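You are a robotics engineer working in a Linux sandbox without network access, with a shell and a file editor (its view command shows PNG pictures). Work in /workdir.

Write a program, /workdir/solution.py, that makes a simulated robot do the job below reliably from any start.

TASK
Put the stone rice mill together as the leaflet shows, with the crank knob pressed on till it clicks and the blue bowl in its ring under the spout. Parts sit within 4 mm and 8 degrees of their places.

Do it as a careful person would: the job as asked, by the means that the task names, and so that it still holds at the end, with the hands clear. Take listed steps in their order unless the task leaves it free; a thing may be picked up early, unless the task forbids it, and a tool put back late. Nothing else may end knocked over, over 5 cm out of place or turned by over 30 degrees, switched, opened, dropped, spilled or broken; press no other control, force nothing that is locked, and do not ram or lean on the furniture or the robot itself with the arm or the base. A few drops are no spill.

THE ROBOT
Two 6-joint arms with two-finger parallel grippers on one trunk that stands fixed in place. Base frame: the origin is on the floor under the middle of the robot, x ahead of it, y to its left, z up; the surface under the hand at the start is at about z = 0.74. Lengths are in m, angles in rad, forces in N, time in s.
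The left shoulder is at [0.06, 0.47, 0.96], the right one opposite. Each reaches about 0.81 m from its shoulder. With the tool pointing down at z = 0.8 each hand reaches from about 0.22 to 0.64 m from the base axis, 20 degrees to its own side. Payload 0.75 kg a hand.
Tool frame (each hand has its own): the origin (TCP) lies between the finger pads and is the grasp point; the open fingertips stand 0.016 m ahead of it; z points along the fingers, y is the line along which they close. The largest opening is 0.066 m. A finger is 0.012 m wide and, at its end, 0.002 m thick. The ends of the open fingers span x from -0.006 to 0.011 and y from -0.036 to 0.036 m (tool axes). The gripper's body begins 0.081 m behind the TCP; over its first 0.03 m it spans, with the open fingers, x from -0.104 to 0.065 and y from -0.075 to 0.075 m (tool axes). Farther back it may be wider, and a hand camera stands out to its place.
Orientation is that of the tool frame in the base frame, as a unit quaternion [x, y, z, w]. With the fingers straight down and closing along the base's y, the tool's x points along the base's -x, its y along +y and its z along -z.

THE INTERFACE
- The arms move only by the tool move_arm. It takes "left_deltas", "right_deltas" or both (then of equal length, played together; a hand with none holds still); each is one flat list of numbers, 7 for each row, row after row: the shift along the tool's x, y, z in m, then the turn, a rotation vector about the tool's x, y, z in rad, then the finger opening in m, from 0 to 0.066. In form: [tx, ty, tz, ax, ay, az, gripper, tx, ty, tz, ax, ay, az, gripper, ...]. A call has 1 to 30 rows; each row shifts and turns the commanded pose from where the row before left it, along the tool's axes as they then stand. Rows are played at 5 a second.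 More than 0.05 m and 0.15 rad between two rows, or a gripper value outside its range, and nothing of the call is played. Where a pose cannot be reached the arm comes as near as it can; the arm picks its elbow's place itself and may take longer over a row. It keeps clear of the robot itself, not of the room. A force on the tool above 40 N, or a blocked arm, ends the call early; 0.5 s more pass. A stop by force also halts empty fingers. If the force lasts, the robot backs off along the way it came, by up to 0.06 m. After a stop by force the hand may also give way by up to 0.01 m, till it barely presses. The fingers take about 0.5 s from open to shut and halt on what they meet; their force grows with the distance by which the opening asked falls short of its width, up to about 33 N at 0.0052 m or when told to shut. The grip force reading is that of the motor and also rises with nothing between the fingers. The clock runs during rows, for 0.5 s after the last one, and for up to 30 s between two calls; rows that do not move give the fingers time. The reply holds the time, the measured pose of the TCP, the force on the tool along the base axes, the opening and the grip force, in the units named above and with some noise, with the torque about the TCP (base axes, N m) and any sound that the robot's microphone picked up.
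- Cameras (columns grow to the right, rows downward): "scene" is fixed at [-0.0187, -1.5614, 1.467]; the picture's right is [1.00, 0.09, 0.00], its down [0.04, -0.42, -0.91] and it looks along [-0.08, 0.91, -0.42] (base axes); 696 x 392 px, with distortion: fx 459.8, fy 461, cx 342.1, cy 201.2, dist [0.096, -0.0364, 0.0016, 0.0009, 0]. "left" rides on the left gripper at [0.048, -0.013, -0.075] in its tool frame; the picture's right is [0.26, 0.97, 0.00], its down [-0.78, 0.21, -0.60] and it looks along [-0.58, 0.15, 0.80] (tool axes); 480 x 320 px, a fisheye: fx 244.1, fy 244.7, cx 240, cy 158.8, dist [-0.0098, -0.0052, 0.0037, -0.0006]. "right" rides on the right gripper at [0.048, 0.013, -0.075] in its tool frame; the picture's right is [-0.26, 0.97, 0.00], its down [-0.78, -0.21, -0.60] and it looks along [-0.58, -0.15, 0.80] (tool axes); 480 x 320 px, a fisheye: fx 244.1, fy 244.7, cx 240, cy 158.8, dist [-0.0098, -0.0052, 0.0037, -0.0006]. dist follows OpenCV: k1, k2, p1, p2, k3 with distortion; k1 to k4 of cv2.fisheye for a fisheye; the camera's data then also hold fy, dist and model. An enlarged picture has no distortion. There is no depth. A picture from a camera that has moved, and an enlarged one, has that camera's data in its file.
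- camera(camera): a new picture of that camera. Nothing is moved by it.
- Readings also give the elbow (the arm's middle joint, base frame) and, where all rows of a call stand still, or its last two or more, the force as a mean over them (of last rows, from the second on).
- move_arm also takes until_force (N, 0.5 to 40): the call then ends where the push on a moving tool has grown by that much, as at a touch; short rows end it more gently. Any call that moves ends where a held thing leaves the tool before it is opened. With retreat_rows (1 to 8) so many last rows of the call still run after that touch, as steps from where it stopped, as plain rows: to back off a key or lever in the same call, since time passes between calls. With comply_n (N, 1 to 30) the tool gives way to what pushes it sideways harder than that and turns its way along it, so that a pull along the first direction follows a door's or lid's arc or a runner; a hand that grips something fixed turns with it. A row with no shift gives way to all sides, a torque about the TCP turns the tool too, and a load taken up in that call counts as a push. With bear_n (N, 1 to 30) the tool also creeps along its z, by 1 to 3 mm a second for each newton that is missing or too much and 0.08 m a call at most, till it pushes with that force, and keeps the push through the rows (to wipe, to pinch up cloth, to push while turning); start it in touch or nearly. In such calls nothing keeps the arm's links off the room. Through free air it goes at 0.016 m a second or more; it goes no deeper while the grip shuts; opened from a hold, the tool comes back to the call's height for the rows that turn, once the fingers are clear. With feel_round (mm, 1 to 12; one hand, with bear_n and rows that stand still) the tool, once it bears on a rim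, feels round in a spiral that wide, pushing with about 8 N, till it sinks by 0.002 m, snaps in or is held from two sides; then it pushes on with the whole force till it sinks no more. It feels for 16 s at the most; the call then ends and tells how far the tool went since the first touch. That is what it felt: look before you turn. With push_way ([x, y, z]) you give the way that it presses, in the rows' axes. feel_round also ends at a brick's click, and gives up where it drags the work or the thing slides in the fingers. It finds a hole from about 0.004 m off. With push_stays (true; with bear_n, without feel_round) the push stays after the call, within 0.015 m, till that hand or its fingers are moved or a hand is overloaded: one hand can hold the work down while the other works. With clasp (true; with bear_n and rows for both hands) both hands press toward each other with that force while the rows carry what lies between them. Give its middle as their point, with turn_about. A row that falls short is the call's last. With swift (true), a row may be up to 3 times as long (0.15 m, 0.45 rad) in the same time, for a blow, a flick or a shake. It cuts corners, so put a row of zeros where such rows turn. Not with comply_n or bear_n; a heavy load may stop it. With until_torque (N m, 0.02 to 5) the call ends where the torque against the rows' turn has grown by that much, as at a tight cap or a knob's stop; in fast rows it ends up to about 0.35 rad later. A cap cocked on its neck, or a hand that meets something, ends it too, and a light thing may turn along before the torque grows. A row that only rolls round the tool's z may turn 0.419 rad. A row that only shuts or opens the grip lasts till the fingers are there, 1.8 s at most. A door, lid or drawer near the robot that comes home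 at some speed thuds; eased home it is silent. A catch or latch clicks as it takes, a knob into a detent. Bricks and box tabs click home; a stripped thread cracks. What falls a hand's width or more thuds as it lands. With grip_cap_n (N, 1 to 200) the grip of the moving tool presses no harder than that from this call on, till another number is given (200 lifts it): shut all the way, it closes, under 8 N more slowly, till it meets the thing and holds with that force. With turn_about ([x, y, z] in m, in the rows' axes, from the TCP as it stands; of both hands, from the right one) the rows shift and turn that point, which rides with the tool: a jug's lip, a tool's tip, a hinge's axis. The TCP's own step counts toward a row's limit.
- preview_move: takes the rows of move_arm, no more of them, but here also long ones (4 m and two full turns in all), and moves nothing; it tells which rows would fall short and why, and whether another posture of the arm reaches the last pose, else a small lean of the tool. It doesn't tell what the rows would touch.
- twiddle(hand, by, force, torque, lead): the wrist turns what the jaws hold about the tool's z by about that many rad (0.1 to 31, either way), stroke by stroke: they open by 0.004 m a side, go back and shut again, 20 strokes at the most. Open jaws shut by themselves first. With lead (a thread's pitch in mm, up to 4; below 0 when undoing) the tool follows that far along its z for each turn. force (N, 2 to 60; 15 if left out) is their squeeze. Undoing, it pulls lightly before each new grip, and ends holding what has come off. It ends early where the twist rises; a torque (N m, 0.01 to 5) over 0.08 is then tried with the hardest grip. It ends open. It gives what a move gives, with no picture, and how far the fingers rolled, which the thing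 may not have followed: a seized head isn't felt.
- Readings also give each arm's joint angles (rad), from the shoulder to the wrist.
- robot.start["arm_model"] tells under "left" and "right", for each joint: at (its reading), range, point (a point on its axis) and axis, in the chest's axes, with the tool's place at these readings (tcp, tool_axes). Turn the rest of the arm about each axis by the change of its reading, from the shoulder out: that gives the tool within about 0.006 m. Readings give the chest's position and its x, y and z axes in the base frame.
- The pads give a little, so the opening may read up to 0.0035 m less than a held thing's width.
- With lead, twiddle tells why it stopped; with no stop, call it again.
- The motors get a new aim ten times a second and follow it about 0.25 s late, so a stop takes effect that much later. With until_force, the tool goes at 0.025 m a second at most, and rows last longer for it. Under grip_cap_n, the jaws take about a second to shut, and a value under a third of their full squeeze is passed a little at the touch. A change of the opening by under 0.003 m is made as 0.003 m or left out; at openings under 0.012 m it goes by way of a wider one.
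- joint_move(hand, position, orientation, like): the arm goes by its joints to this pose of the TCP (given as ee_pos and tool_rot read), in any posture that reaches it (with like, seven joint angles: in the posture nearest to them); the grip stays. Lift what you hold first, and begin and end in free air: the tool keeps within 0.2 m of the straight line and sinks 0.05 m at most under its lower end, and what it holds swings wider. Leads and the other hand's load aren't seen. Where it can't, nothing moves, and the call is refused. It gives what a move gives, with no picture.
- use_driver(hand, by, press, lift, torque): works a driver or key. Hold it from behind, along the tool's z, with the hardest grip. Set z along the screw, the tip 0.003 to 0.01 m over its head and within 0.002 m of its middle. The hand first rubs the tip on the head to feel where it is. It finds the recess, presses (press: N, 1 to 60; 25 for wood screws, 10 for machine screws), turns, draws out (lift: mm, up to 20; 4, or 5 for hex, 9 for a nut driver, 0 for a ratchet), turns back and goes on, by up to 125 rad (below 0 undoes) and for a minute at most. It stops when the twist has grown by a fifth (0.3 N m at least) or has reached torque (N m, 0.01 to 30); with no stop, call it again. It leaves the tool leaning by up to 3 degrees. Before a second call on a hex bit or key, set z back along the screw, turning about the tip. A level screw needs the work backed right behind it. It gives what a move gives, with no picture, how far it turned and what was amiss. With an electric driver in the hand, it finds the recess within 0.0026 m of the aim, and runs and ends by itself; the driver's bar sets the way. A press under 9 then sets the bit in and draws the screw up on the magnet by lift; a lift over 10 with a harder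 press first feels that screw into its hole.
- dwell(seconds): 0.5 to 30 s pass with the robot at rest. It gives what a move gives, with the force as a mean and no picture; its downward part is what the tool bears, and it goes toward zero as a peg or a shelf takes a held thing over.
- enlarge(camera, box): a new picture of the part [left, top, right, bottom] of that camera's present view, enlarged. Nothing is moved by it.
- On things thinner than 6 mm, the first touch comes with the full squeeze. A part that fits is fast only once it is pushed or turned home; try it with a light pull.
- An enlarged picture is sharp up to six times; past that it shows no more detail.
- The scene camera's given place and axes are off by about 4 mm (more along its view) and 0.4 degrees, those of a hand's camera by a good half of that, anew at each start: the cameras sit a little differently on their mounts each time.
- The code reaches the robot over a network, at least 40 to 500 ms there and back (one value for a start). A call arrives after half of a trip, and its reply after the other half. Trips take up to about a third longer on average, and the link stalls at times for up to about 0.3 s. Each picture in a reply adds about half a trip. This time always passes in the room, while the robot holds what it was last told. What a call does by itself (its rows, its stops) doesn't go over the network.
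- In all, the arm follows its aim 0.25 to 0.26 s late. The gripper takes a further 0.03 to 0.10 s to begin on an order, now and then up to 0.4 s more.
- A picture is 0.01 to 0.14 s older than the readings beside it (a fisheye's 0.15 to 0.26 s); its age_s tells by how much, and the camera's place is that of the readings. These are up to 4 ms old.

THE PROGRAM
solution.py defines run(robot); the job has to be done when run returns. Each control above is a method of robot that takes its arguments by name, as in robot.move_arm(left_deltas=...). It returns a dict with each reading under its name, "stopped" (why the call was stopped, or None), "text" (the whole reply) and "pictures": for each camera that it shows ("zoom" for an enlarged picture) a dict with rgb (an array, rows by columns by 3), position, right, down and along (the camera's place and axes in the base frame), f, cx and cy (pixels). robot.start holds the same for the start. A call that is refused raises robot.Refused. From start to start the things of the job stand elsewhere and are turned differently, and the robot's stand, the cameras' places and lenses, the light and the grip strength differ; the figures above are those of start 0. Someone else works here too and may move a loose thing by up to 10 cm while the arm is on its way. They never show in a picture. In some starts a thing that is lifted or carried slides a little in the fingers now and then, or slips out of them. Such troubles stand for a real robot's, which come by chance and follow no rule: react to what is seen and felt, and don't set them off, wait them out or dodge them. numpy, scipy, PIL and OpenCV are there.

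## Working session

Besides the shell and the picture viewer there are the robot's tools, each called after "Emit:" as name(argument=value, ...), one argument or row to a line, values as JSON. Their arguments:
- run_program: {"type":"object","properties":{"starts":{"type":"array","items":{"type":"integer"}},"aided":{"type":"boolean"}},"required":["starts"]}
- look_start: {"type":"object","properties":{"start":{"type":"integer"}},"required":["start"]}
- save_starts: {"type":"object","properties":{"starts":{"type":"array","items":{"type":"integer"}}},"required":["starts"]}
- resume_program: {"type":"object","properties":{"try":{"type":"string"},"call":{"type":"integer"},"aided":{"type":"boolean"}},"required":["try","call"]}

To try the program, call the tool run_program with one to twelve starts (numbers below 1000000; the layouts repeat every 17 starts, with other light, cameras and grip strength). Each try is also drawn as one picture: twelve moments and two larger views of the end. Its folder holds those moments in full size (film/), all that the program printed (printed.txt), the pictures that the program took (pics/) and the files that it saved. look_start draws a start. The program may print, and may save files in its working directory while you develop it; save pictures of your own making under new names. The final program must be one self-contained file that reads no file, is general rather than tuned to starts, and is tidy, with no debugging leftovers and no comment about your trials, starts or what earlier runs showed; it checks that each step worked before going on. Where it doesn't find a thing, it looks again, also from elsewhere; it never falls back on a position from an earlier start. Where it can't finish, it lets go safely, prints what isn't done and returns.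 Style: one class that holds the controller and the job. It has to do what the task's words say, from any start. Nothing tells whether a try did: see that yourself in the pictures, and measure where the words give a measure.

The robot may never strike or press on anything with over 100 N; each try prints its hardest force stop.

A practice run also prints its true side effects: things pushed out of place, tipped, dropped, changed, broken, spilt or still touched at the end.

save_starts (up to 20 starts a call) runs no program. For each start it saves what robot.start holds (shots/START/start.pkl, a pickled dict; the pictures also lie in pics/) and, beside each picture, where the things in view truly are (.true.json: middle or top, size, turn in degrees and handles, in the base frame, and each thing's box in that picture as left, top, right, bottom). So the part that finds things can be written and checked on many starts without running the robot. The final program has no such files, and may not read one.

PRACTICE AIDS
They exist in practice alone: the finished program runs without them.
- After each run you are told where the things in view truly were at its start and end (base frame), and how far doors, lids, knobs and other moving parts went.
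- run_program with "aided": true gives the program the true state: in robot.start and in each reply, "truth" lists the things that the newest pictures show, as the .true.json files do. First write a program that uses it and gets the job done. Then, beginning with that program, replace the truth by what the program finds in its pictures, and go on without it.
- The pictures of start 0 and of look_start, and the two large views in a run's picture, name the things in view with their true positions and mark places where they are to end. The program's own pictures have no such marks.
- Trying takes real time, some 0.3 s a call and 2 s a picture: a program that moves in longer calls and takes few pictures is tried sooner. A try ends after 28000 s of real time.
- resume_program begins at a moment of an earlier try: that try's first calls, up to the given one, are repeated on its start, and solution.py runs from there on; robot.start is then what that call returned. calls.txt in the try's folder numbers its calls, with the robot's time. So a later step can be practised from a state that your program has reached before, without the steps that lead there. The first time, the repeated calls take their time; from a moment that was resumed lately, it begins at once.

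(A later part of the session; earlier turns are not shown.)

```bash
cd /workdir && cat src/c_vision.py src/d_finding.py
```

```text
# ------------------------------------------------------------------ vision

def project(view, points):
    local = apply(inverse(view.pose), points)
    return view.centre + view.focal * local[..., :2] / np.maximum(local[..., 2:], 1e-3)


def rays(view, pixels):
    return rotate(view.pose, np.c_[(pixels - view.centre) / view.focal, np.ones(len(pixels))])


def in_picture(view, pixels, border=4):
    return ((pixels > border) & (pixels < np.array(view.image.shape[1::-1]) - 1 - border)).all(-1)


def pixel_size(view, point):
    return norm(point - origin(view.pose)) / view.focal[0]


def middle_of(body):
    return apply(body.pose, body.shape[0].middle)


def outline(body, view, others=(), spacing=5.0):
    """Points and tangents of the body's edges that the view shows, some pixels apart."""
    eye = origin(view.pose)
    step = spacing * pixel_size(view, middle_of(body))
    pieces = [piece for solid in body.shape for piece in solid_rim(solid, apply(inverse(body.pose), eye), step)]
    points, tangents, normals = (rotate(body.pose, np.concatenate(column)) for column in zip(*pieces))
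    points = points + origin(body.pose)
    lengths = np.cumsum(norm(np.cross(tangents, unit(points - eye))))  # thins out foreshortened edges
    seen = np.flatnonzero((np.diff(lengths.astype(int), prepend=0) > 0) & in_picture(view, project(view, points), -60))
    for blocker in (body, *others, *view.blockers):
        starts = points[seen] + 0.3 * MM * normals[seen]
        seen = seen[hit(blocker, starts, eye - starts) > 1]
    return points[seen], tangents[seen]


def edge_directions(view, blur):
    """Picture of the edges' directions, as the cosine and sine of twice their angle."""
    if blur not in view.directions:
        log = np.log(view.image)
        dx, dy = cv2.Sobel(log, -1, 1, 0) / 8, cv2.Sobel(log, -1, 0, 1) / 8
        power = (dx ** 2 + dy ** 2).sum(2) + 0.03 ** 2
        field = np.dstack([(dy ** 2 - dx ** 2).sum(2) / power, -2 * (dx * dy).sum(2) / power])
        view.directions[blur] = cv2.GaussianBlur(field, (0, 0), blur) * (1 + blur) / 2
    return view.directions[blur]


def agreement(view, points, tangents, motions, blur):
    """For each motion, how well the moved outline runs along the picture's edges."""
    field, scores = edge_directions(view, blur), []
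    for chunk in np.array_split(motions, 1 + len(motions) * len(points) // 200000):
        pixels = project(view, apply(chunk, points))
        dx, dy = np.moveaxis(unit(project(view, apply(chunk, points + 0.1 * MM * tangents)) - pixels), -1, 0)
        shown = in_picture(view, pixels)
        column, row = np.moveaxis(np.where(shown[..., None], pixels + 0.5, 0).astype(int), -1, 0)
        found = field[row, column]
        scores.append((shown * (found[..., 0] * (dx ** 2 - dy ** 2) + found[..., 1] * 2 * dx * dy)).sum(1))
    return np.concatenate(scores)


def search(body, views, motions, others=(), blur=2.0):
    """Moves the body by the one of the motions that suits the views best; gives its score."""
    outlines = [outline(body, view, others, 8.0) for view in views]
    scores = sum(agreement(view, *line, motions, blur) for view, line in zip(views, outlines))
    body.pose = motions[scores.argmax()] @ body.pose
    return scores.max() / (20 + sum(len(points) for points, _ in outlines))


def nearby_edges(view, pixels, normals, reach):
    """Offsets and contrasts of the three strongest edges along each normal."""
    offsets = np.arange(-reach - 1, reach + 1.01, 0.5)
    lines = (pixels[:, None] + offsets[:, None] * normals[:, None]).astype(np.float32)
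    aside = (normals[:, None, ::-1] * [1, -1]).astype(np.float32)
    colours = sum(cv2.remap(view.image, lines + gap * aside, None, cv2.INTER_LINEAR,
                            borderMode=cv2.BORDER_REPLICATE) for gap in (-1.5, 0, 1.5))
    slope = norm(colours[:, 2:] - colours[:, :-2])
    peaks = np.where((slope[:, 1:-1] > slope[:, :-2]) & (slope[:, 1:-1] >= slope[:, 2:]), slope[:, 1:-1], 0)
    line, best = np.arange(len(pixels))[:, None], np.argsort(-peaks, 1)[:, :3]
    a, b, c = (slope[line, best + i] for i in range(3))
    return (offsets[best + 2] + 0.25 * np.clip((a - c) / (a - 2 * b + c - 1e-9), -1, 1),
            peaks[line, best] / colours[line, best + 2].mean(2))


def slack(turns, shifts, frame=np.eye(4)):
    """Columns of the likely errors of a pose: turns about, and shifts along, the frame's axes."""
    sizes = np.r_[turns * np.ones(3), shifts * np.ones(3)]
    return (np.kron(np.eye(2), frame[:3, :3]) * sizes)[:, sizes > 0]


def fit(loose, views, others=(), view_slack=slack(0.15 * DEG, 0.4 * MM)):
    """Fits bodies, given with their slack, to the edges in the views, which give a little too.

    Each body is left with its new pose, the share of its outline that lies on an edge
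    (match), the number of outline points in view (seen) and the error left (doubt).
    """
    bodies = [body for body, _ in loose]
    views = [changed(view) for view in views]
    items = bodies + views
    bases = [basis for _, basis in loose] + [view_slack] * len(views)
    pivots = [middle_of(body) for body in bodies] + [origin(view.pose) for view in views]
    first = [item.pose for item in items]
    ends = np.cumsum([0] + [basis.shape[1] for basis in bases])
    state = np.zeros(ends[-1])
    for reach, spread in ((8, 3.0), (5, 1.5), (3, 0.8), (3, 0.7)):
        rows, found, owners = [np.zeros((0, len(state)))], [np.zeros((2, 0, 3))], [np.zeros(0)]
        for (b, body), (v, view) in product(enumerate(bodies), enumerate(views, len(bodies))):
            points, tangents = outline(body, view, [*others, *(rest for rest in bodies if rest is not body)])
            shown = in_picture(view, project(view, points))
            if not shown.any():
                continue
            points, tangents = points[shown], tangents[shown]
            pixels = project(view, points)
            normals = unit(project(view, points + 0.1 * MM * tangents) - pixels)[:, ::-1] * [1, -1]
            pull = np.stack([((project(view, points + 1e-5 * axis) - pixels) * normals).sum(1) / 1e-5
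                             for axis in (X, Y, Z)], 1)
            row = np.zeros((len(points), len(state)))
            for i, sign in ((b, 1), (v, -1)):
                row[:, ends[i]:ends[i + 1]] = sign * np.c_[np.cross(points - pivots[i], pull), pull] @ bases[i]
            rows.append(row)
            found.append(nearby_edges(view, pixels, normals, reach))
            owners.append(np.full(len(points), b))
        rows, owners, (offsets, contrasts) = np.concatenate(rows), np.concatenate(owners), np.concatenate(found, 1)
        step = np.zeros(len(state))
        for _ in range(8):
            likely = np.minimum(contrasts / 0.08, 1) ** 2 * np.exp(-((offsets - (rows @ step)[:, None]) / spread) ** 2 / 2)
            total = likely.sum(1) + 1e-9
            weights = total / (total + 0.08)
            weighted = rows.T * weights / (2 * spread) ** 2
            information = weighted @ rows + np.eye(len(state))
            step = np.linalg.solve(information, weighted @ ((likely * offsets).sum(1) / total) - state)
        state += step
        for i, item in enumerate(items):
            item.pose = twist(bases[i] @ state[ends[i]:ends[i + 1]], pivots[i]) @ first[i]
    covariance = np.linalg.inv(information)
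    for b, body in enumerate(bodies):
        body.seen = int((owners == b).sum())
        body.match = weights[owners == b].sum() / max(1, body.seen)
        body.doubt = bases[b] @ covariance[ends[b]:ends[b + 1], ends[b]:ends[b + 1]] @ bases[b].T


def sight_mill(view, guess, reach):
    """The mill base as one view shows it, when that camera may be turned by up to reach, or None."""
    mill, eye = Record(shape=MILL, pose=guess), origin(view.pose)
    along = unit(middle_of(mill) - eye)
    across = unit(np.cross(along, Z))
    axes = np.array([across, np.cross(along, across), along])
    for swing, step, roll, blur in ((reach, 0.012, reach / 2, 3.0), (0.02, 0.005, 0.025, 1.5)):
        options = grid(span(swing, step), span(swing, step), span(roll, 0.03), span(reach / 20, 0.008))
        search(mill, [view], twist(np.c_[options[:, :3] @ axes, np.outer(options[:, 3], along)], eye), blur=blur)
    for _ in range(2):
        fit([(mill, slack(3 * DEG, 10 * MM))], [view])
    plate, basin = changed(mill, shape=MILL[1:]), changed(mill, shape=[BASIN])  # the basin alone fits at any turn
    return mill if mill.match > 0.5 and search(plate, [view], np.eye(4)[None], [basin], 1.0) > 0.28 else None


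def spot_mill(view, height):
    """The mill base anywhere on the table: first its round basin, then the way it is turned."""
    angles = np.linspace(0, 2 * np.pi, 48, endpoint=False)
    circle = np.c_[np.cos(angles), np.sin(angles), 0 * angles]
    points = np.concatenate([r * MM * circle + 112 * MM * Z for r in (100, 91, 64)])
    places = shift(grid(np.arange(0.25, 0.85, 0.006), np.arange(-0.55, 0.6, 0.006), height + span(0.025, 0.025)))
    places = places[in_picture(view, project(view, origin(places) + 0.11 * Z))]
    place = places[agreement(view, points, np.tile(np.cross(Z, circle), (3, 1)), places, 2.0).argmax()]
    turned = [Record(shape=MILL, pose=place @ spin(Z, yaw)) for yaw in np.arange(0, 360, 4) * DEG]
    nudges = shift(grid(span(4 * MM, 4 * MM), span(4 * MM, 4 * MM), [0]))
    return sight_mill(view, max(turned, key=lambda mill: search(mill, [view], nudges, blur=3.0)).pose, 0.04)


def bed_colour(view, mill_in_camera):
    """Colour of the neutral grey bed stone, by which a camera's cast is taken out."""
    points = grid(span(0.04, 0.008), span(0.04, 0.008), [112 * MM])
    pixels = project(view, apply(view.pose @ mill_in_camera, points))
    column, row = pixels[in_picture(view, pixels)].astype(int).T
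    return np.median(view.image[row, column], axis=0)


# Mean, spread and correlation of log(red / green) and log(green / blue), against the grey bed stone.
COLOURS = {'mat': (-0.22, 0.08, 0.045, 0.035, 0.0), 'board': (0.10, 0.19, 0.035, 0.045, 0.6),
           'grey': (0.0, 0.01, 0.035, 0.045, 0.6), 'blue': (-0.27, -0.24, 0.13, 0.11, 0.7),
           'rosewood': (0.33, 0.20, 0.075, 0.09, 0.8), 'bronze': (0.45, 0.72, 0.09, 0.18, 0.6),
           'red': (0.75, 0.15, 0.17, 0.1, 0.0), 'bamboo': (0.14, 0.43, 0.045, 0.085, 0.6)}


def coloured(view, names):
    """Mask of the pixels that have one of the colours."""
    if view.colours is None:
        log = np.log(cv2.GaussianBlur(view.image, (0, 0), 0.8) / view.white).astype(np.float32)
        costs = []
        for mean_a, mean_b, spread_a, spread_b, link in COLOURS.values():
            a, b = (log[..., 0] - log[..., 1] - mean_a) / spread_a, (log[..., 1] - log[..., 2] - mean_b) / spread_b
            costs.append((a * a + b * b - 2 * link * a * b) / (1 - link ** 2) + 2 * np.log(spread_a * spread_b))
        view.colours = np.argmin(costs, axis=0)
    return np.isin(view.colours, [list(COLOURS).index(name) for name in names])


def spot_board(views, mill):
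    """The board under the mill: the rectangle that holds the most wood and the least mat."""
    cell, cells = 4 * MM, np.arange(-175, 176)
    points = origin(mill.pose) + grid(cells, cells, [0]) * cell
    votes = np.zeros(len(points))
    for view in views:
        pixels = project(view, points)
        shown = np.flatnonzero(in_picture(view, pixels))
        column, row = (pixels[shown] + 0.5).astype(int).T
        votes[shown] += (1.0 * coloured(view, ['board']) - coloured(view, ['mat']))[row, column]
    votes = np.sign(votes).reshape(len(cells), -1).astype(np.float32)
    options = []
    for yaw in span(30, 1):
        turned = cv2.warpAffine(votes, cv2.getRotationMatrix2D((175, 175), -yaw, 1), votes.shape)
        inside = cv2.boxFilter(turned, -1, (211, 91))[125:226, 125:226]
        place = (np.array([*np.unravel_index(inside.argmax(), inside.shape), 50]) - 50) * cell
        options.append((inside.max(), shift(origin(mill.pose)) @ spin(Z, yaw * DEG) @ shift(place) @ spin(Z, -np.pi / 2)))
    board = Record(shape=BOARD, pose=max(options, key=lambda option: option[0])[1])
    fit([(board, slack([0, 0, 1 * DEG], [4 * MM, 4 * MM, 0]))], views, [mill])
    return board


def silhouette(view, bodies):
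    """Mask of the pixels whose ray meets one of the bodies."""
    height, width = view.image.shape[:2]
    ways = rays(view, grid(np.arange(1, height, 3), np.arange(1, width, 3))[:, ::-1])
    met = np.any([np.isfinite(hit(body, origin(view.pose), ways)) for body in bodies], axis=0)
    return cv2.resize(met.reshape(len(range(1, height, 3)), -1) * 1.0, (width, height)) > 0.5


def on_level(view, pixel, height):
    way = rays(view, np.array([pixel], float))[0]
    return origin(view.pose) + way * (height - view.pose[2, 3]) / min(way[2], -0.05)


def colour_spots(view, part, known, height, scale):
    """Points at a height where the part's colour stands out over that share of its size, the likeliest first."""
    hidden = cv2.dilate(silhouette(view, [*known, *view.blockers]) * 1.0, np.ones((7, 7))) > 0
    mask = cv2.morphologyEx((coloured(view, part.colours[:1]) & ~hidden).astype(np.float32), cv2.MORPH_OPEN,
                            np.ones((2, 2)))
    size = scale * part.shape[0].radius / pixel_size(view, on_level(view, np.array(mask.shape[::-1]) / 2, height))
    response = cv2.GaussianBlur(mask, (0, 0), size) - cv2.GaussianBlur(mask, (0, 0), 2 * size)
    peaks = (response >= cv2.dilate(response, np.ones((int(3 * size) | 1,) * 2))) & (response > 0.035)
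    return [on_level(view, pixel, height) for pixel in np.argwhere(peaks)[np.argsort(-response[peaks]), ::-1]]


def share_in_view(body, view, others):
    """How much of the body's outline the view shows."""
    shown = in_picture(view, project(view, outline(body, view, others)[0])).sum()
    return shown / max(1, len(outline(body, changed(view, blockers=[]))[0]))


def rate(body, view, others):
    """How well the view bears the body out at its pose, from 0 to about 1.

    Its outline should run along edges, and its colours should fill the outline and end there.
    """
    points, tangents = outline(body, view, others)
    cells, whole = (np.unique((project(view, line) / 5).round(), axis=0, return_index=True)[1]
                    for line in (points, outline(body, changed(view, blockers=[]))[0]))
    edges = agreement(view, points[cells], tangents[cells], np.eye(4)[None], 1.0)[0] / max(len(cells), 0.75 * len(whole), 1)
    eye, middle = origin(view.pose), middle_of(body)
    pixels = project(view, middle) + grid(*[span(1.25, 0.04)] * 2) * body.radius / pixel_size(view, middle)
    pixels = pixels[in_picture(view, pixels, 0)]
    if not len(pixels):
        return 0.0
    ways = rays(view, pixels)
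    own, rest = hit(body, eye, ways), np.min([hit(b, eye, ways) for b in (*others, *view.blockers)], axis=0)
    column, row = (pixels + 0.5).astype(int).T
    marked, inside = coloured(view, body.colours)[row, column], own < rest
    around = np.isinf(own) & (eye[2] + np.minimum(rest, 9) * ways[:, 2] < apply(body.pose, body.skin)[:, 2].min() + 3 * MM)
    filled = (marked & inside).sum() / max(inside.sum(), 0.6 * np.isfinite(own).sum(), 1)
    spilt = (marked & around).sum() / max(around.sum(), 0.5 * np.isinf(own).sum(), 1)
    return edges * min(1.0, filled / (0.42 if body.name == 'hopper' else 0.75)) * np.clip(1.15 - spilt, 0.5, 1.0)


def rest_slack(body):
    """How far a part that rests on something may be off: one on its side may also lie aslant."""
    lying = abs(body.pose[2, 2]) < 0.7
    turns = [0, 4 * DEG, 5 * DEG] if lying else [0, 0, 0 if body.round else 5 * DEG]
    return slack(turns, [5 * MM, 5 * MM, (2 if lying else 0.7) * MM], spin(Z, heading(body.pose[:3, 2])))


def settle(body, views, others, reach):
    """Refines the pose of a resting part that is known to within reach."""
    size = pixel_size(views[-1], middle_of(body))
    turns = span(8 * DEG, 2 * size / body.radius) if rest_slack(body)[2].any() else [0]
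    step = max(2 * size, reach / 12)
    search(body, views, twist(grid([0], [0], turns, span(reach, step), span(reach, step), [0]), middle_of(body)),
           others, blur=2.0 if step < 3 * size else 4.0)
    fit([(body, rest_slack(body))], views, others)
    body.score = np.mean([rate(body, view, others) for view in views])


def settled(part, view, others, reach):
    """A resting part with its pose refined, either way up if the two look alike."""
    bodies = [changed(part, pose=part.pose @ flip) for flip in part.look_alikes]
    for body in bodies:
        settle(body, [view], others, reach)
    return max(bodies, key=lambda body: body.score * (0.9 if body.pose[2, 2] < -0.7 else 1.0))


def supported(place, bodies):
    """Whether the place lies on a top face of one of the bodies."""
    below, above = distance(bodies, place + np.outer([-1 * MM, 6 * MM], Z), 0.01)
    return below < 3 * MM < above


def identify(part, view, point, others, levels):
    """The part's best resting pose near the ray through the point, on a top face at one of the levels."""
    pixel, guesses = project(view, point), {}
    for (kind, rest), level in product(enumerate(part.rests), levels):
        rise = apply(rest, part.shape[0].middle)[2]
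        place = on_level(view, pixel, level + rise) - rise * Z
        if not any(supported(place + aside, others) for aside in part.radius * np.array([0 * X, X, -X, Y, -Y])):
            continue
        turned = abs(rest[2, 2]) < 0.7 or not part.round
        steps = span(0.9 * part.shape[0].radius, 5 * pixel_size(view, place))
        for yaw in np.arange(0, 180 if part.either_way_up else 360, 15) * DEG if turned else [0.0]:
            body = changed(part, pose=shift(place) @ spin(Z, yaw) @ rest)
            score = search(body, [view], shift(grid(steps, steps, [0])), blur=4.0)
            guesses.setdefault((kind, level), []).append((score, body))
    best = changed(part, score=0.0)
    for scored in guesses.values():
        for _, body in sorted(scored, key=lambda guess: -guess[0])[:3]:
            body = settled(body, view, others, 8 * pixel_size(view, point))
            rests = abs(distance(others, apply(body.pose, part.skin), 0.01).min()) < 5 * MM
            body.score *= (1.0 if rests else 0.5) * (1.0 if body.pose[2, 2] > 0.7 else 0.9)  # most parts stand upright
            best = max(best, body, key=lambda b: b.score)
    return best
```

```bash
cd /workdir && cat src/e_planning.py
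```

```text
# ---------------------------------------------------------------- planning

SIGHT = unit(np.array([-0.48, 0.0, 0.88]))  # the hand camera's clearest way, between the fingers
CAMERA = np.array([0.048, 0.0, -0.075])
WIDE_OPEN = 0.066
FINGER_TIP = 16.5 * MM
CARRY_COST = 1.2
FINGER_SKIN = np.r_[[(x * MM, y * MM, FINGER_TIP) for x in (-3.5, 7.5) for y in (0, 2)], skin(finger(1, 0), 9 * MM)]
LOW_POINTS = np.array([(x * MM, 0, z * MM, 1) for x, z in ((-3.5, 16.5), (7.5, 16.5), (-106, -88), (65, -70))])
LOW_MARGINS = np.array([0, 0, 6.8, 6.8]) * MM
BODY_SKIN = skin(GRIPPER_BODY, 18 * MM)
FOREARM_SHAPE = [block((-40, 40), (-40, 40), (-340, 40))]
WRIST_SHAPE = [block((-40, 40), (-40, 40), (-220, -160))]


def gripper_points(opening):
    one = FINGER_SKIN + opening / 2 * Y
    return np.r_[one, one * [1, -1, 1], BODY_SKIN]


def gripper_body(T, opening):
    return Record(shape=finger(1, opening) + finger(-1, opening) + GRIPPER_BODY + WRIST_SHAPE, pose=T)


def arm_bodies(hand, T, opening):
    return [gripper_body(T, opening), Record(shape=FOREARM_SHAPE, pose=arm_frames(hand, joints(hand, T))[1])]


def clearance(hand, poses, opening, bodies, load=None, limit=0.03):
    """Room around the arm and its load at each tool pose, beyond a margin that grows up the hand."""
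    points = gripper_points(opening)
    margins = np.minimum(0.07 * (FINGER_TIP - points[:, 2]), 10 * MM)
    if load is not None:
        points, margins = np.r_[points, load], np.r_[margins, np.zeros(len(load))]
    room = (distance(bodies, apply(poses, points), limit + 10 * MM) - margins).min(-1)
    elbow, wrist, tool = (origin(T) for T in arm_frames(hand, joints(hand, poses)))
    links = np.concatenate([np.linspace(elbow, wrist, 8), np.linspace(wrist, 0.7 * wrist + 0.3 * tool, 3)])
    return np.minimum(room, distance(bodies, links, limit + 0.05).min(0) - 0.05)


def strain(hand, poses):
    """Cost of the arm's posture at each pose; infinite out of reach."""
    q = joints(hand, poses)
    cost = 0.3 * abs(q[..., 3]) + 0.15 * abs(q[..., 5]) + 6 * np.maximum(0.95 - q[..., 2], 0) ** 2
    return np.where(joint_room(q) > 0, cost + 3 * np.maximum(0.25 - joint_room(q), 0), np.inf)


def viewpoints(hand, target, options):
    """Tool poses that look at the target, for rows of (distance, bearing, elevation, roll).

    The bearing counts from the way from the shoulder to the target.
    """
    reach, bearing, elevation, roll = np.transpose(options)
    line = spin(Z, heading(target - SHOULDER[hand]) + bearing) @ spin(Y, np.pi / 2 + elevation) @ spin(Z, roll)
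    return shift(target) @ line @ shift(-np.multiply.outer(reach, Z)) @ turn_onto(SIGHT, Z) @ shift(-CAMERA)


def straight(start, end, step=5 * MM):
    """Poses along a straight line, without the first."""
    motion = gap(start, end)
    count = int(max(norm(motion[3:]) / step, norm(motion[:3]) / (5 * step))) + 1
    return twist(np.outer(np.arange(1, count + 1) / count, motion), origin(start)) @ start


def sweep(hand, start, end):
    """Poses along which the joints turn evenly while the tool's height changes evenly."""
    a, b = joints(hand, start), joints(hand, end)
    count = int(max(abs(b - a).max() / 0.06, norm(origin(end) - origin(start)) / 0.012)) + 1
    shares = np.arange(1, count + 1)[:, None] / count
    poses = forward(hand, a + shares * (b - a))
    level = poses.copy()
    level[:, 2, 3] = start[2, 3] + shares[:, 0] * (end[2, 3] - start[2, 3])
    return level if joint_room(joints(hand, level)).min() > -0.1 else poses


def raised(hand, T, height, drawn_in=0.0):
    """The pose lifted to a height and drawn toward the shoulder, further if reach demands it."""
    inward = unit((SHOULDER[hand] - origin(T)) * [1, 1, 0])
    poses = shift(max(height - T[2, 3], 0) * Z + np.outer(drawn_in + np.arange(0, 0.2, 0.005), inward)) @ T
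    return poses[np.argmax(joint_room(joints(hand, poses)) > 0)]


def hoisted(hand, path):
    """The path changed for a load that the shoulder can hold but not lift.

    The load stays level and swings outward on the elbow wherever the shoulder would have to rise.
    """
    level = turn_onto(rotate(path, path[0, 2, :3]), Z) @ shift(-origin(path)) @ path
    wrist = origin(path) - HAND_LENGTH * path[:, :3, 2] - SHOULDER[hand]
    wrist[:, 2] += HAND_LENGTH * (path[:, 2, 2] - level[:, 2, 2])
    shoulder = joints(hand, path)[:, 1]
    elbow = rotate(spin(Y, np.maximum.accumulate(np.minimum(shoulder, max(shoulder[[0, -1]])))), UPPER_ARM)
    reach = elbow[:, 0] + np.sqrt(np.maximum(FOREARM ** 2 - (wrist[:, 2] - elbow[:, 2]) ** 2, 0))
    wrist[:, :2] *= (reach / norm(wrist[:, :2]))[:, None]
    return shift(SHOULDER[hand] + wrist) @ level @ shift(HAND_LENGTH * Z)


def route(hand, start, end, opening, bodies, part=None):
    """The lowest way between two tool poses that keeps the arm and its part clear of the bodies, or None."""
    best, most_spare = None, -np.inf
    load, heavy = part and apply(part.in_hand, part.skin), part and part.weight
    ends = clearance(hand, np.array([start, end]), opening, bodies, load)
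    floor = min(start[2, 3], end[2, 3])
    detours = [(0, swing) for swing in (0, 0.1, -0.1, 0.2, -0.2, 0.35)] if heavy else [(0, 0), (0.06, 0), (0.14, 0)]
    for height, (drawn_in, swing) in product((0, 0.03, 0.06, 0.1, 0.14, 0.17, 0.2, 0.25, 0.32), detours):
        if floor + height > 1.25:
            break
        a, b = (raised(hand, T, floor + height, drawn_in) for T in (start, end))
        a = twist(np.r_[swing * np.sign(SHOULDER[hand][1]) * Z, 0, 0, 0], SHOULDER[hand]) @ a
        path = np.concatenate([[start], straight(start, a, 0.012), sweep(hand, a, b), straight(b, end, 0.012)])
        path = hoisted(hand, path) if heavy else path
        q = joints(hand, path)
        if joint_room(q).min() < min(joint_room(q[0]), 0) - 0.1 or heavy and q[:, 2].min() < min(0.7, *q[[0, -1], 2]) - 0.08:
            continue
        tight = np.minimum(*(room - 1 * MM + 0.15 * norm(origin(path) - origin(T)) for room, T in zip(ends, (start, end))))
        room = clearance(hand, path, opening, bodies, load)
        spare = (room - np.minimum(tight, 18 * MM)).min()
        if spare > 0:
            return path
        if spare > most_spare and (room - np.minimum(tight, 5 * MM)).min() > -2 * MM:
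            best, most_spare = path, spare
    return best


def posture_cost(hand, poses, place):
    """Cost of working at each tool pose and of coming down to it, with no obstacle but the place's floor."""
    lean, cant = np.arccos(np.clip(-poses[..., 2, 2], -1, 1)), abs(poses[..., 2, 1])
    room = (poses[..., 2, :] @ LOW_POINTS.T - LOW_MARGINS).min(-1) - place.floor
    cost = 0.5 * lean ** 2 + lean ** 4 + 0.5 * np.maximum(poses[..., 2, 0], 0) + 8 * np.maximum(cant - 0.21, 0)
    fair = (lean < 61 * DEG) & (cant < 0.36) & (room > 0)
    cost[~fair] = np.inf
    if fair.any():
        cost[fair] += np.maximum(strain(hand, poses[fair]), strain(hand, shift(place.lift * Z) @ poses[fair]))
    return cost + place.costs, cramp(room)


def cramp(room):
    return np.where(room > 0.3 * MM, 0.8 * np.clip(1 - room / (6 * MM), 0, 1) ** 2, np.inf)


def best_hold(hand, part, place, grasp, bodies):
    """The cheapest clear way to hold the part by the grasp at the place: its cost, tool pose and opening."""
    poses = place.poses @ grasp
    costs, least_cramp = posture_cost(hand, poses, place)
    best = Record(cost=np.inf)
    for i, (extra, charge) in product(np.argsort(costs), ((24 * MM, 0.0), (12 * MM, 0.2))):
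        if costs[i] + least_cramp[i] + charge < best.cost - 0.05:
            opening = min(part.grasps.width + extra, WIDE_OPEN)
            way = shift(np.outer([0, 0.012, 0.03], Z)) @ poses[i]
            room = clearance(hand, way, opening, [*bodies, changed(part, pose=place.poses[i])], limit=6 * MM).min()
            cost = costs[i] + max(cramp(room), least_cramp[i]) + charge
            if cost < best.cost:
                best = Record(cost=cost, hand=hand, tool=poses[i], pose=place.poses[i], opening=opening)
    return best


def resting_place(part, pose, cost=0.0, dragged=False):
    return Record(poses=pose @ part.likenesses, costs=cost, lift=0.05, seat=False, dragged=dragged,
                  floor=apply(pose, part.skin)[:, 2].min())


def free_places(part, board, bodies):
    """Ways to set the part down on the board, at a few roomy spots within reach."""
    spots = apply(board.pose, grid(span(0.37, 0.015), span(0.14, 0.015), [0]))
    blockers = [changed(body, shape=HOLDERS) if body is board else body for body in bodies]
    room = distance(blockers, spots + np.array([[[0, 0, 0.01]], [[0, 0, 0.05]]]), 0.13).min(0)
    worth = np.minimum(room, part.shape[0].radius + 0.05)
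    anchors = [(0.3, 0), (0.33, 0.13), (0.33, -0.13), (0.42, 0.33), (0.42, -0.33), (0.5, 0.2), (0.5, -0.2)]
    anchors += [middle_of(part)[:2]]
    places = []
    for spot in spots[list({(worth - 0.4 * norm(spots[:, :2] - anchor)).argmax() for anchor in anchors})]:
        for rest in part.rests:
            lying = abs(rest[2, 2]) < 0.7
            for yaw in np.arange(0, 360, 20) * DEG if lying or not part.round else [0.0]:
                pose = shift(spot) @ spin(Z, yaw) @ rest
                gap_left = distance(blockers, apply(pose, part.skin) + 0.02 * Z * [[[0]], [[1]]], 0.02).min()
                if gap_left > 8 * MM:
                    places.append(resting_place(part, pose, 1.5 * lying + 40 * (0.02 - gap_left)))
    return places


def drag_places(part, bodies):
    """Ways to turn a heavy part where it rests, and to draw it toward an arm, without lifting it."""
    spot = origin(part.pose)
    inward = min(((shoulder - spot) * [1, 1, 0] for shoulder in SHOULDER.values()), key=norm)
    places = []
    for pull, yaw in product((0, 0.04, 0.08, 0.12), span(100, 20) * DEG):
        pose = twist(np.r_[yaw * Z, pull * unit(inward)], spot) @ part.pose
        points = apply(straight(part.pose, pose, 0.03), part.skin) + 8 * MM * Z
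        if supported(origin(pose), bodies) and distance(bodies, points, 0.01).min() > 5 * MM:
            places.append(resting_place(part, pose, 4 * pull + 0.2 * abs(yaw), dragged=True))
    return places


def can_hoist(part, leg, bodies):
    """Whether there is a way for a heavy part along the leg."""
    hand, load = leg.take.hand, changed(part, in_hand=inverse(leg.take.tool) @ leg.take.pose)
    start = hoisted(hand, shift(np.outer([0, 0.012], Z)) @ leg.take.tool)[1]
    end = shift(leg.place.lift * Z) @ leg.leave.tool
    return leg.place.dragged or route(hand, start, end, part.grasps.width, bodies, load) is not None


def plan_carry(part, places, bodies):
    """First leg of the cheapest chain of carries from the first place to a seat: how to take the part and leave it.

    The chain is sought with costs that leave out the obstacles, which are then looked at only along it.
    """
    grasps, (seats, dragged) = part.grasps.poses, np.array([(place.seat, place.dragged) for place in places]).T
    holds, extra = list(product(HANDS, grasps)), np.tile(part.grasps.costs, 2)
    table = extra + [np.concatenate([sum(posture_cost(hand, place.poses @ grasps[:, None], place)).min(1)
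                                     for hand in HANDS]) for place in places]
    taking, bringing = (np.array([np.concatenate([joints(hand, shift(up * place.lift * Z) @ place.poses[0] @ grasps)[:, 1]
                                                  for hand in HANDS]) for place in places]) for up in (0, 1))
    spots, checked = np.array([origin(place.poses[0]) for place in places]), {}
    while True:
        reached, chains = np.r_[0, np.full(len(places) - 1, np.inf)], [[] for _ in places]
        pending = ~seats
        while pending.any() and reached[pending].min() + CARRY_COST + table[seats].min() < reached[seats].min():
            source = np.where(pending, reached, np.inf).argmin()
            pending[source] = False
            usable = np.flatnonzero(table[source] < np.inf)
            totals = reached[source] + CARRY_COST + table[source, usable] + table[:, usable]
            if part.weight:  # the shoulder may only sink while it bears the part
                totals[np.where(dragged[:, None], source > 0, bringing[:, usable] < taking[source, usable] + 0.02)] = np.inf
            for p in np.flatnonzero(totals.min(1, initial=np.inf) < reached):
                k = usable[totals[p].argmin()]
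                reached[p], chains[p] = totals[p].min(), chains[source] + [(source, k), (p, k)]
        end = np.where(seats, reached, np.inf).argmin()
        chain = chains[end]
        unchecked = [link for link in chain if link not in checked]
        if not chain:
            return None
        if not unchecked:
            legs = [Record(cost=reached[end], take=checked[a], leave=checked[b], place=places[b[0]])
                    for a, b in zip(chain[::2], chain[1::2])]
            blocked = [i for i, leg in enumerate(legs) if part.weight and not can_hoist(part, leg, bodies)]
            if not blocked:
                return legs[0]
            p, k = chain[max(1, 2 * blocked[0])]
            table[np.ix_(norm(spots - spots[p]) < 0.01, [hand == holds[k][0] for hand, _ in holds])] += np.inf
        for p, k in unchecked:
            checked[p, k] = best_hold(holds[k][0], part, places[p], holds[k][1], bodies)
            table[p, k] = checked[p, k].cost + extra[k]


def pokes(tip):
    """Tool poses of all leans that put the shut fingertips at the point."""
    bearing, tilt, roll = grid(np.arange(0, 360, 15), np.arange(0, 60, 5), [0, 90, -90]).T * DEG
    return shift(tip) @ spin(Z, bearing) @ spin(Y, np.pi - tilt) @ spin(Z, roll) @ shift([-2 * MM, 0, -FINGER_TIP])


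def top_pokes(point):
    """Tool poses that put the lowest edge of the shut fingertips on the point."""
    poses = pokes(point)
    return poses @ shift(np.outer(np.clip(poses[:, 2, 0] / 0.1, -1, 1) * 5.5 * MM, X))


def bar_pokes(sign):
    """Tool poses in the stone's frame at which the shut fingers push its bar round, and their costs."""
    touches, costs = [], []
    for x, z, cost in ((86, 30, 0.0), (84, 42, 0.5), (56, 46, 1.5), (-38, 46, 4.0)):
        poses, side = pokes(np.array([x, 0, z]) * MM), -sign * np.sign(x)
        points = apply(poses, skin(finger(1, 0) + finger(-1, 0), 3 * MM))
        nearest = np.where(points[..., 2] < 60 * MM, side * points[..., 1], np.inf).min(1)
        touches += list((shift(np.outer(13 * MM - nearest, side * Y)) @ poses)[nearest > -22 * MM])
        costs += [cost] * (len(touches) - len(costs))
    return np.array(touches), np.array(costs)


def best_poke(touches, costs, poses, bodies):
    """The cheapest hand and touch that serve at all the poses of a part and that are clear at the first."""
    place = Record(floor=0.0, costs=costs, lift=0.02)
    costs = np.array([sum(posture_cost(hand, poses[:, None] @ touches, place)).max(0) for hand in HANDS])
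    for h, k in zip(*np.unravel_index(np.argsort(costs, axis=None)[:np.isfinite(costs).sum()], costs.shape)):
        if clearance(HANDS[h], shift(np.outer([0, 0.015, 0.03], Z)) @ poses[0] @ touches[k], 0.0, bodies).min() > 2.5 * MM:
            return HANDS[h], touches[k]
    raise RuntimeError('there is no way to bring the fingertips there')
```

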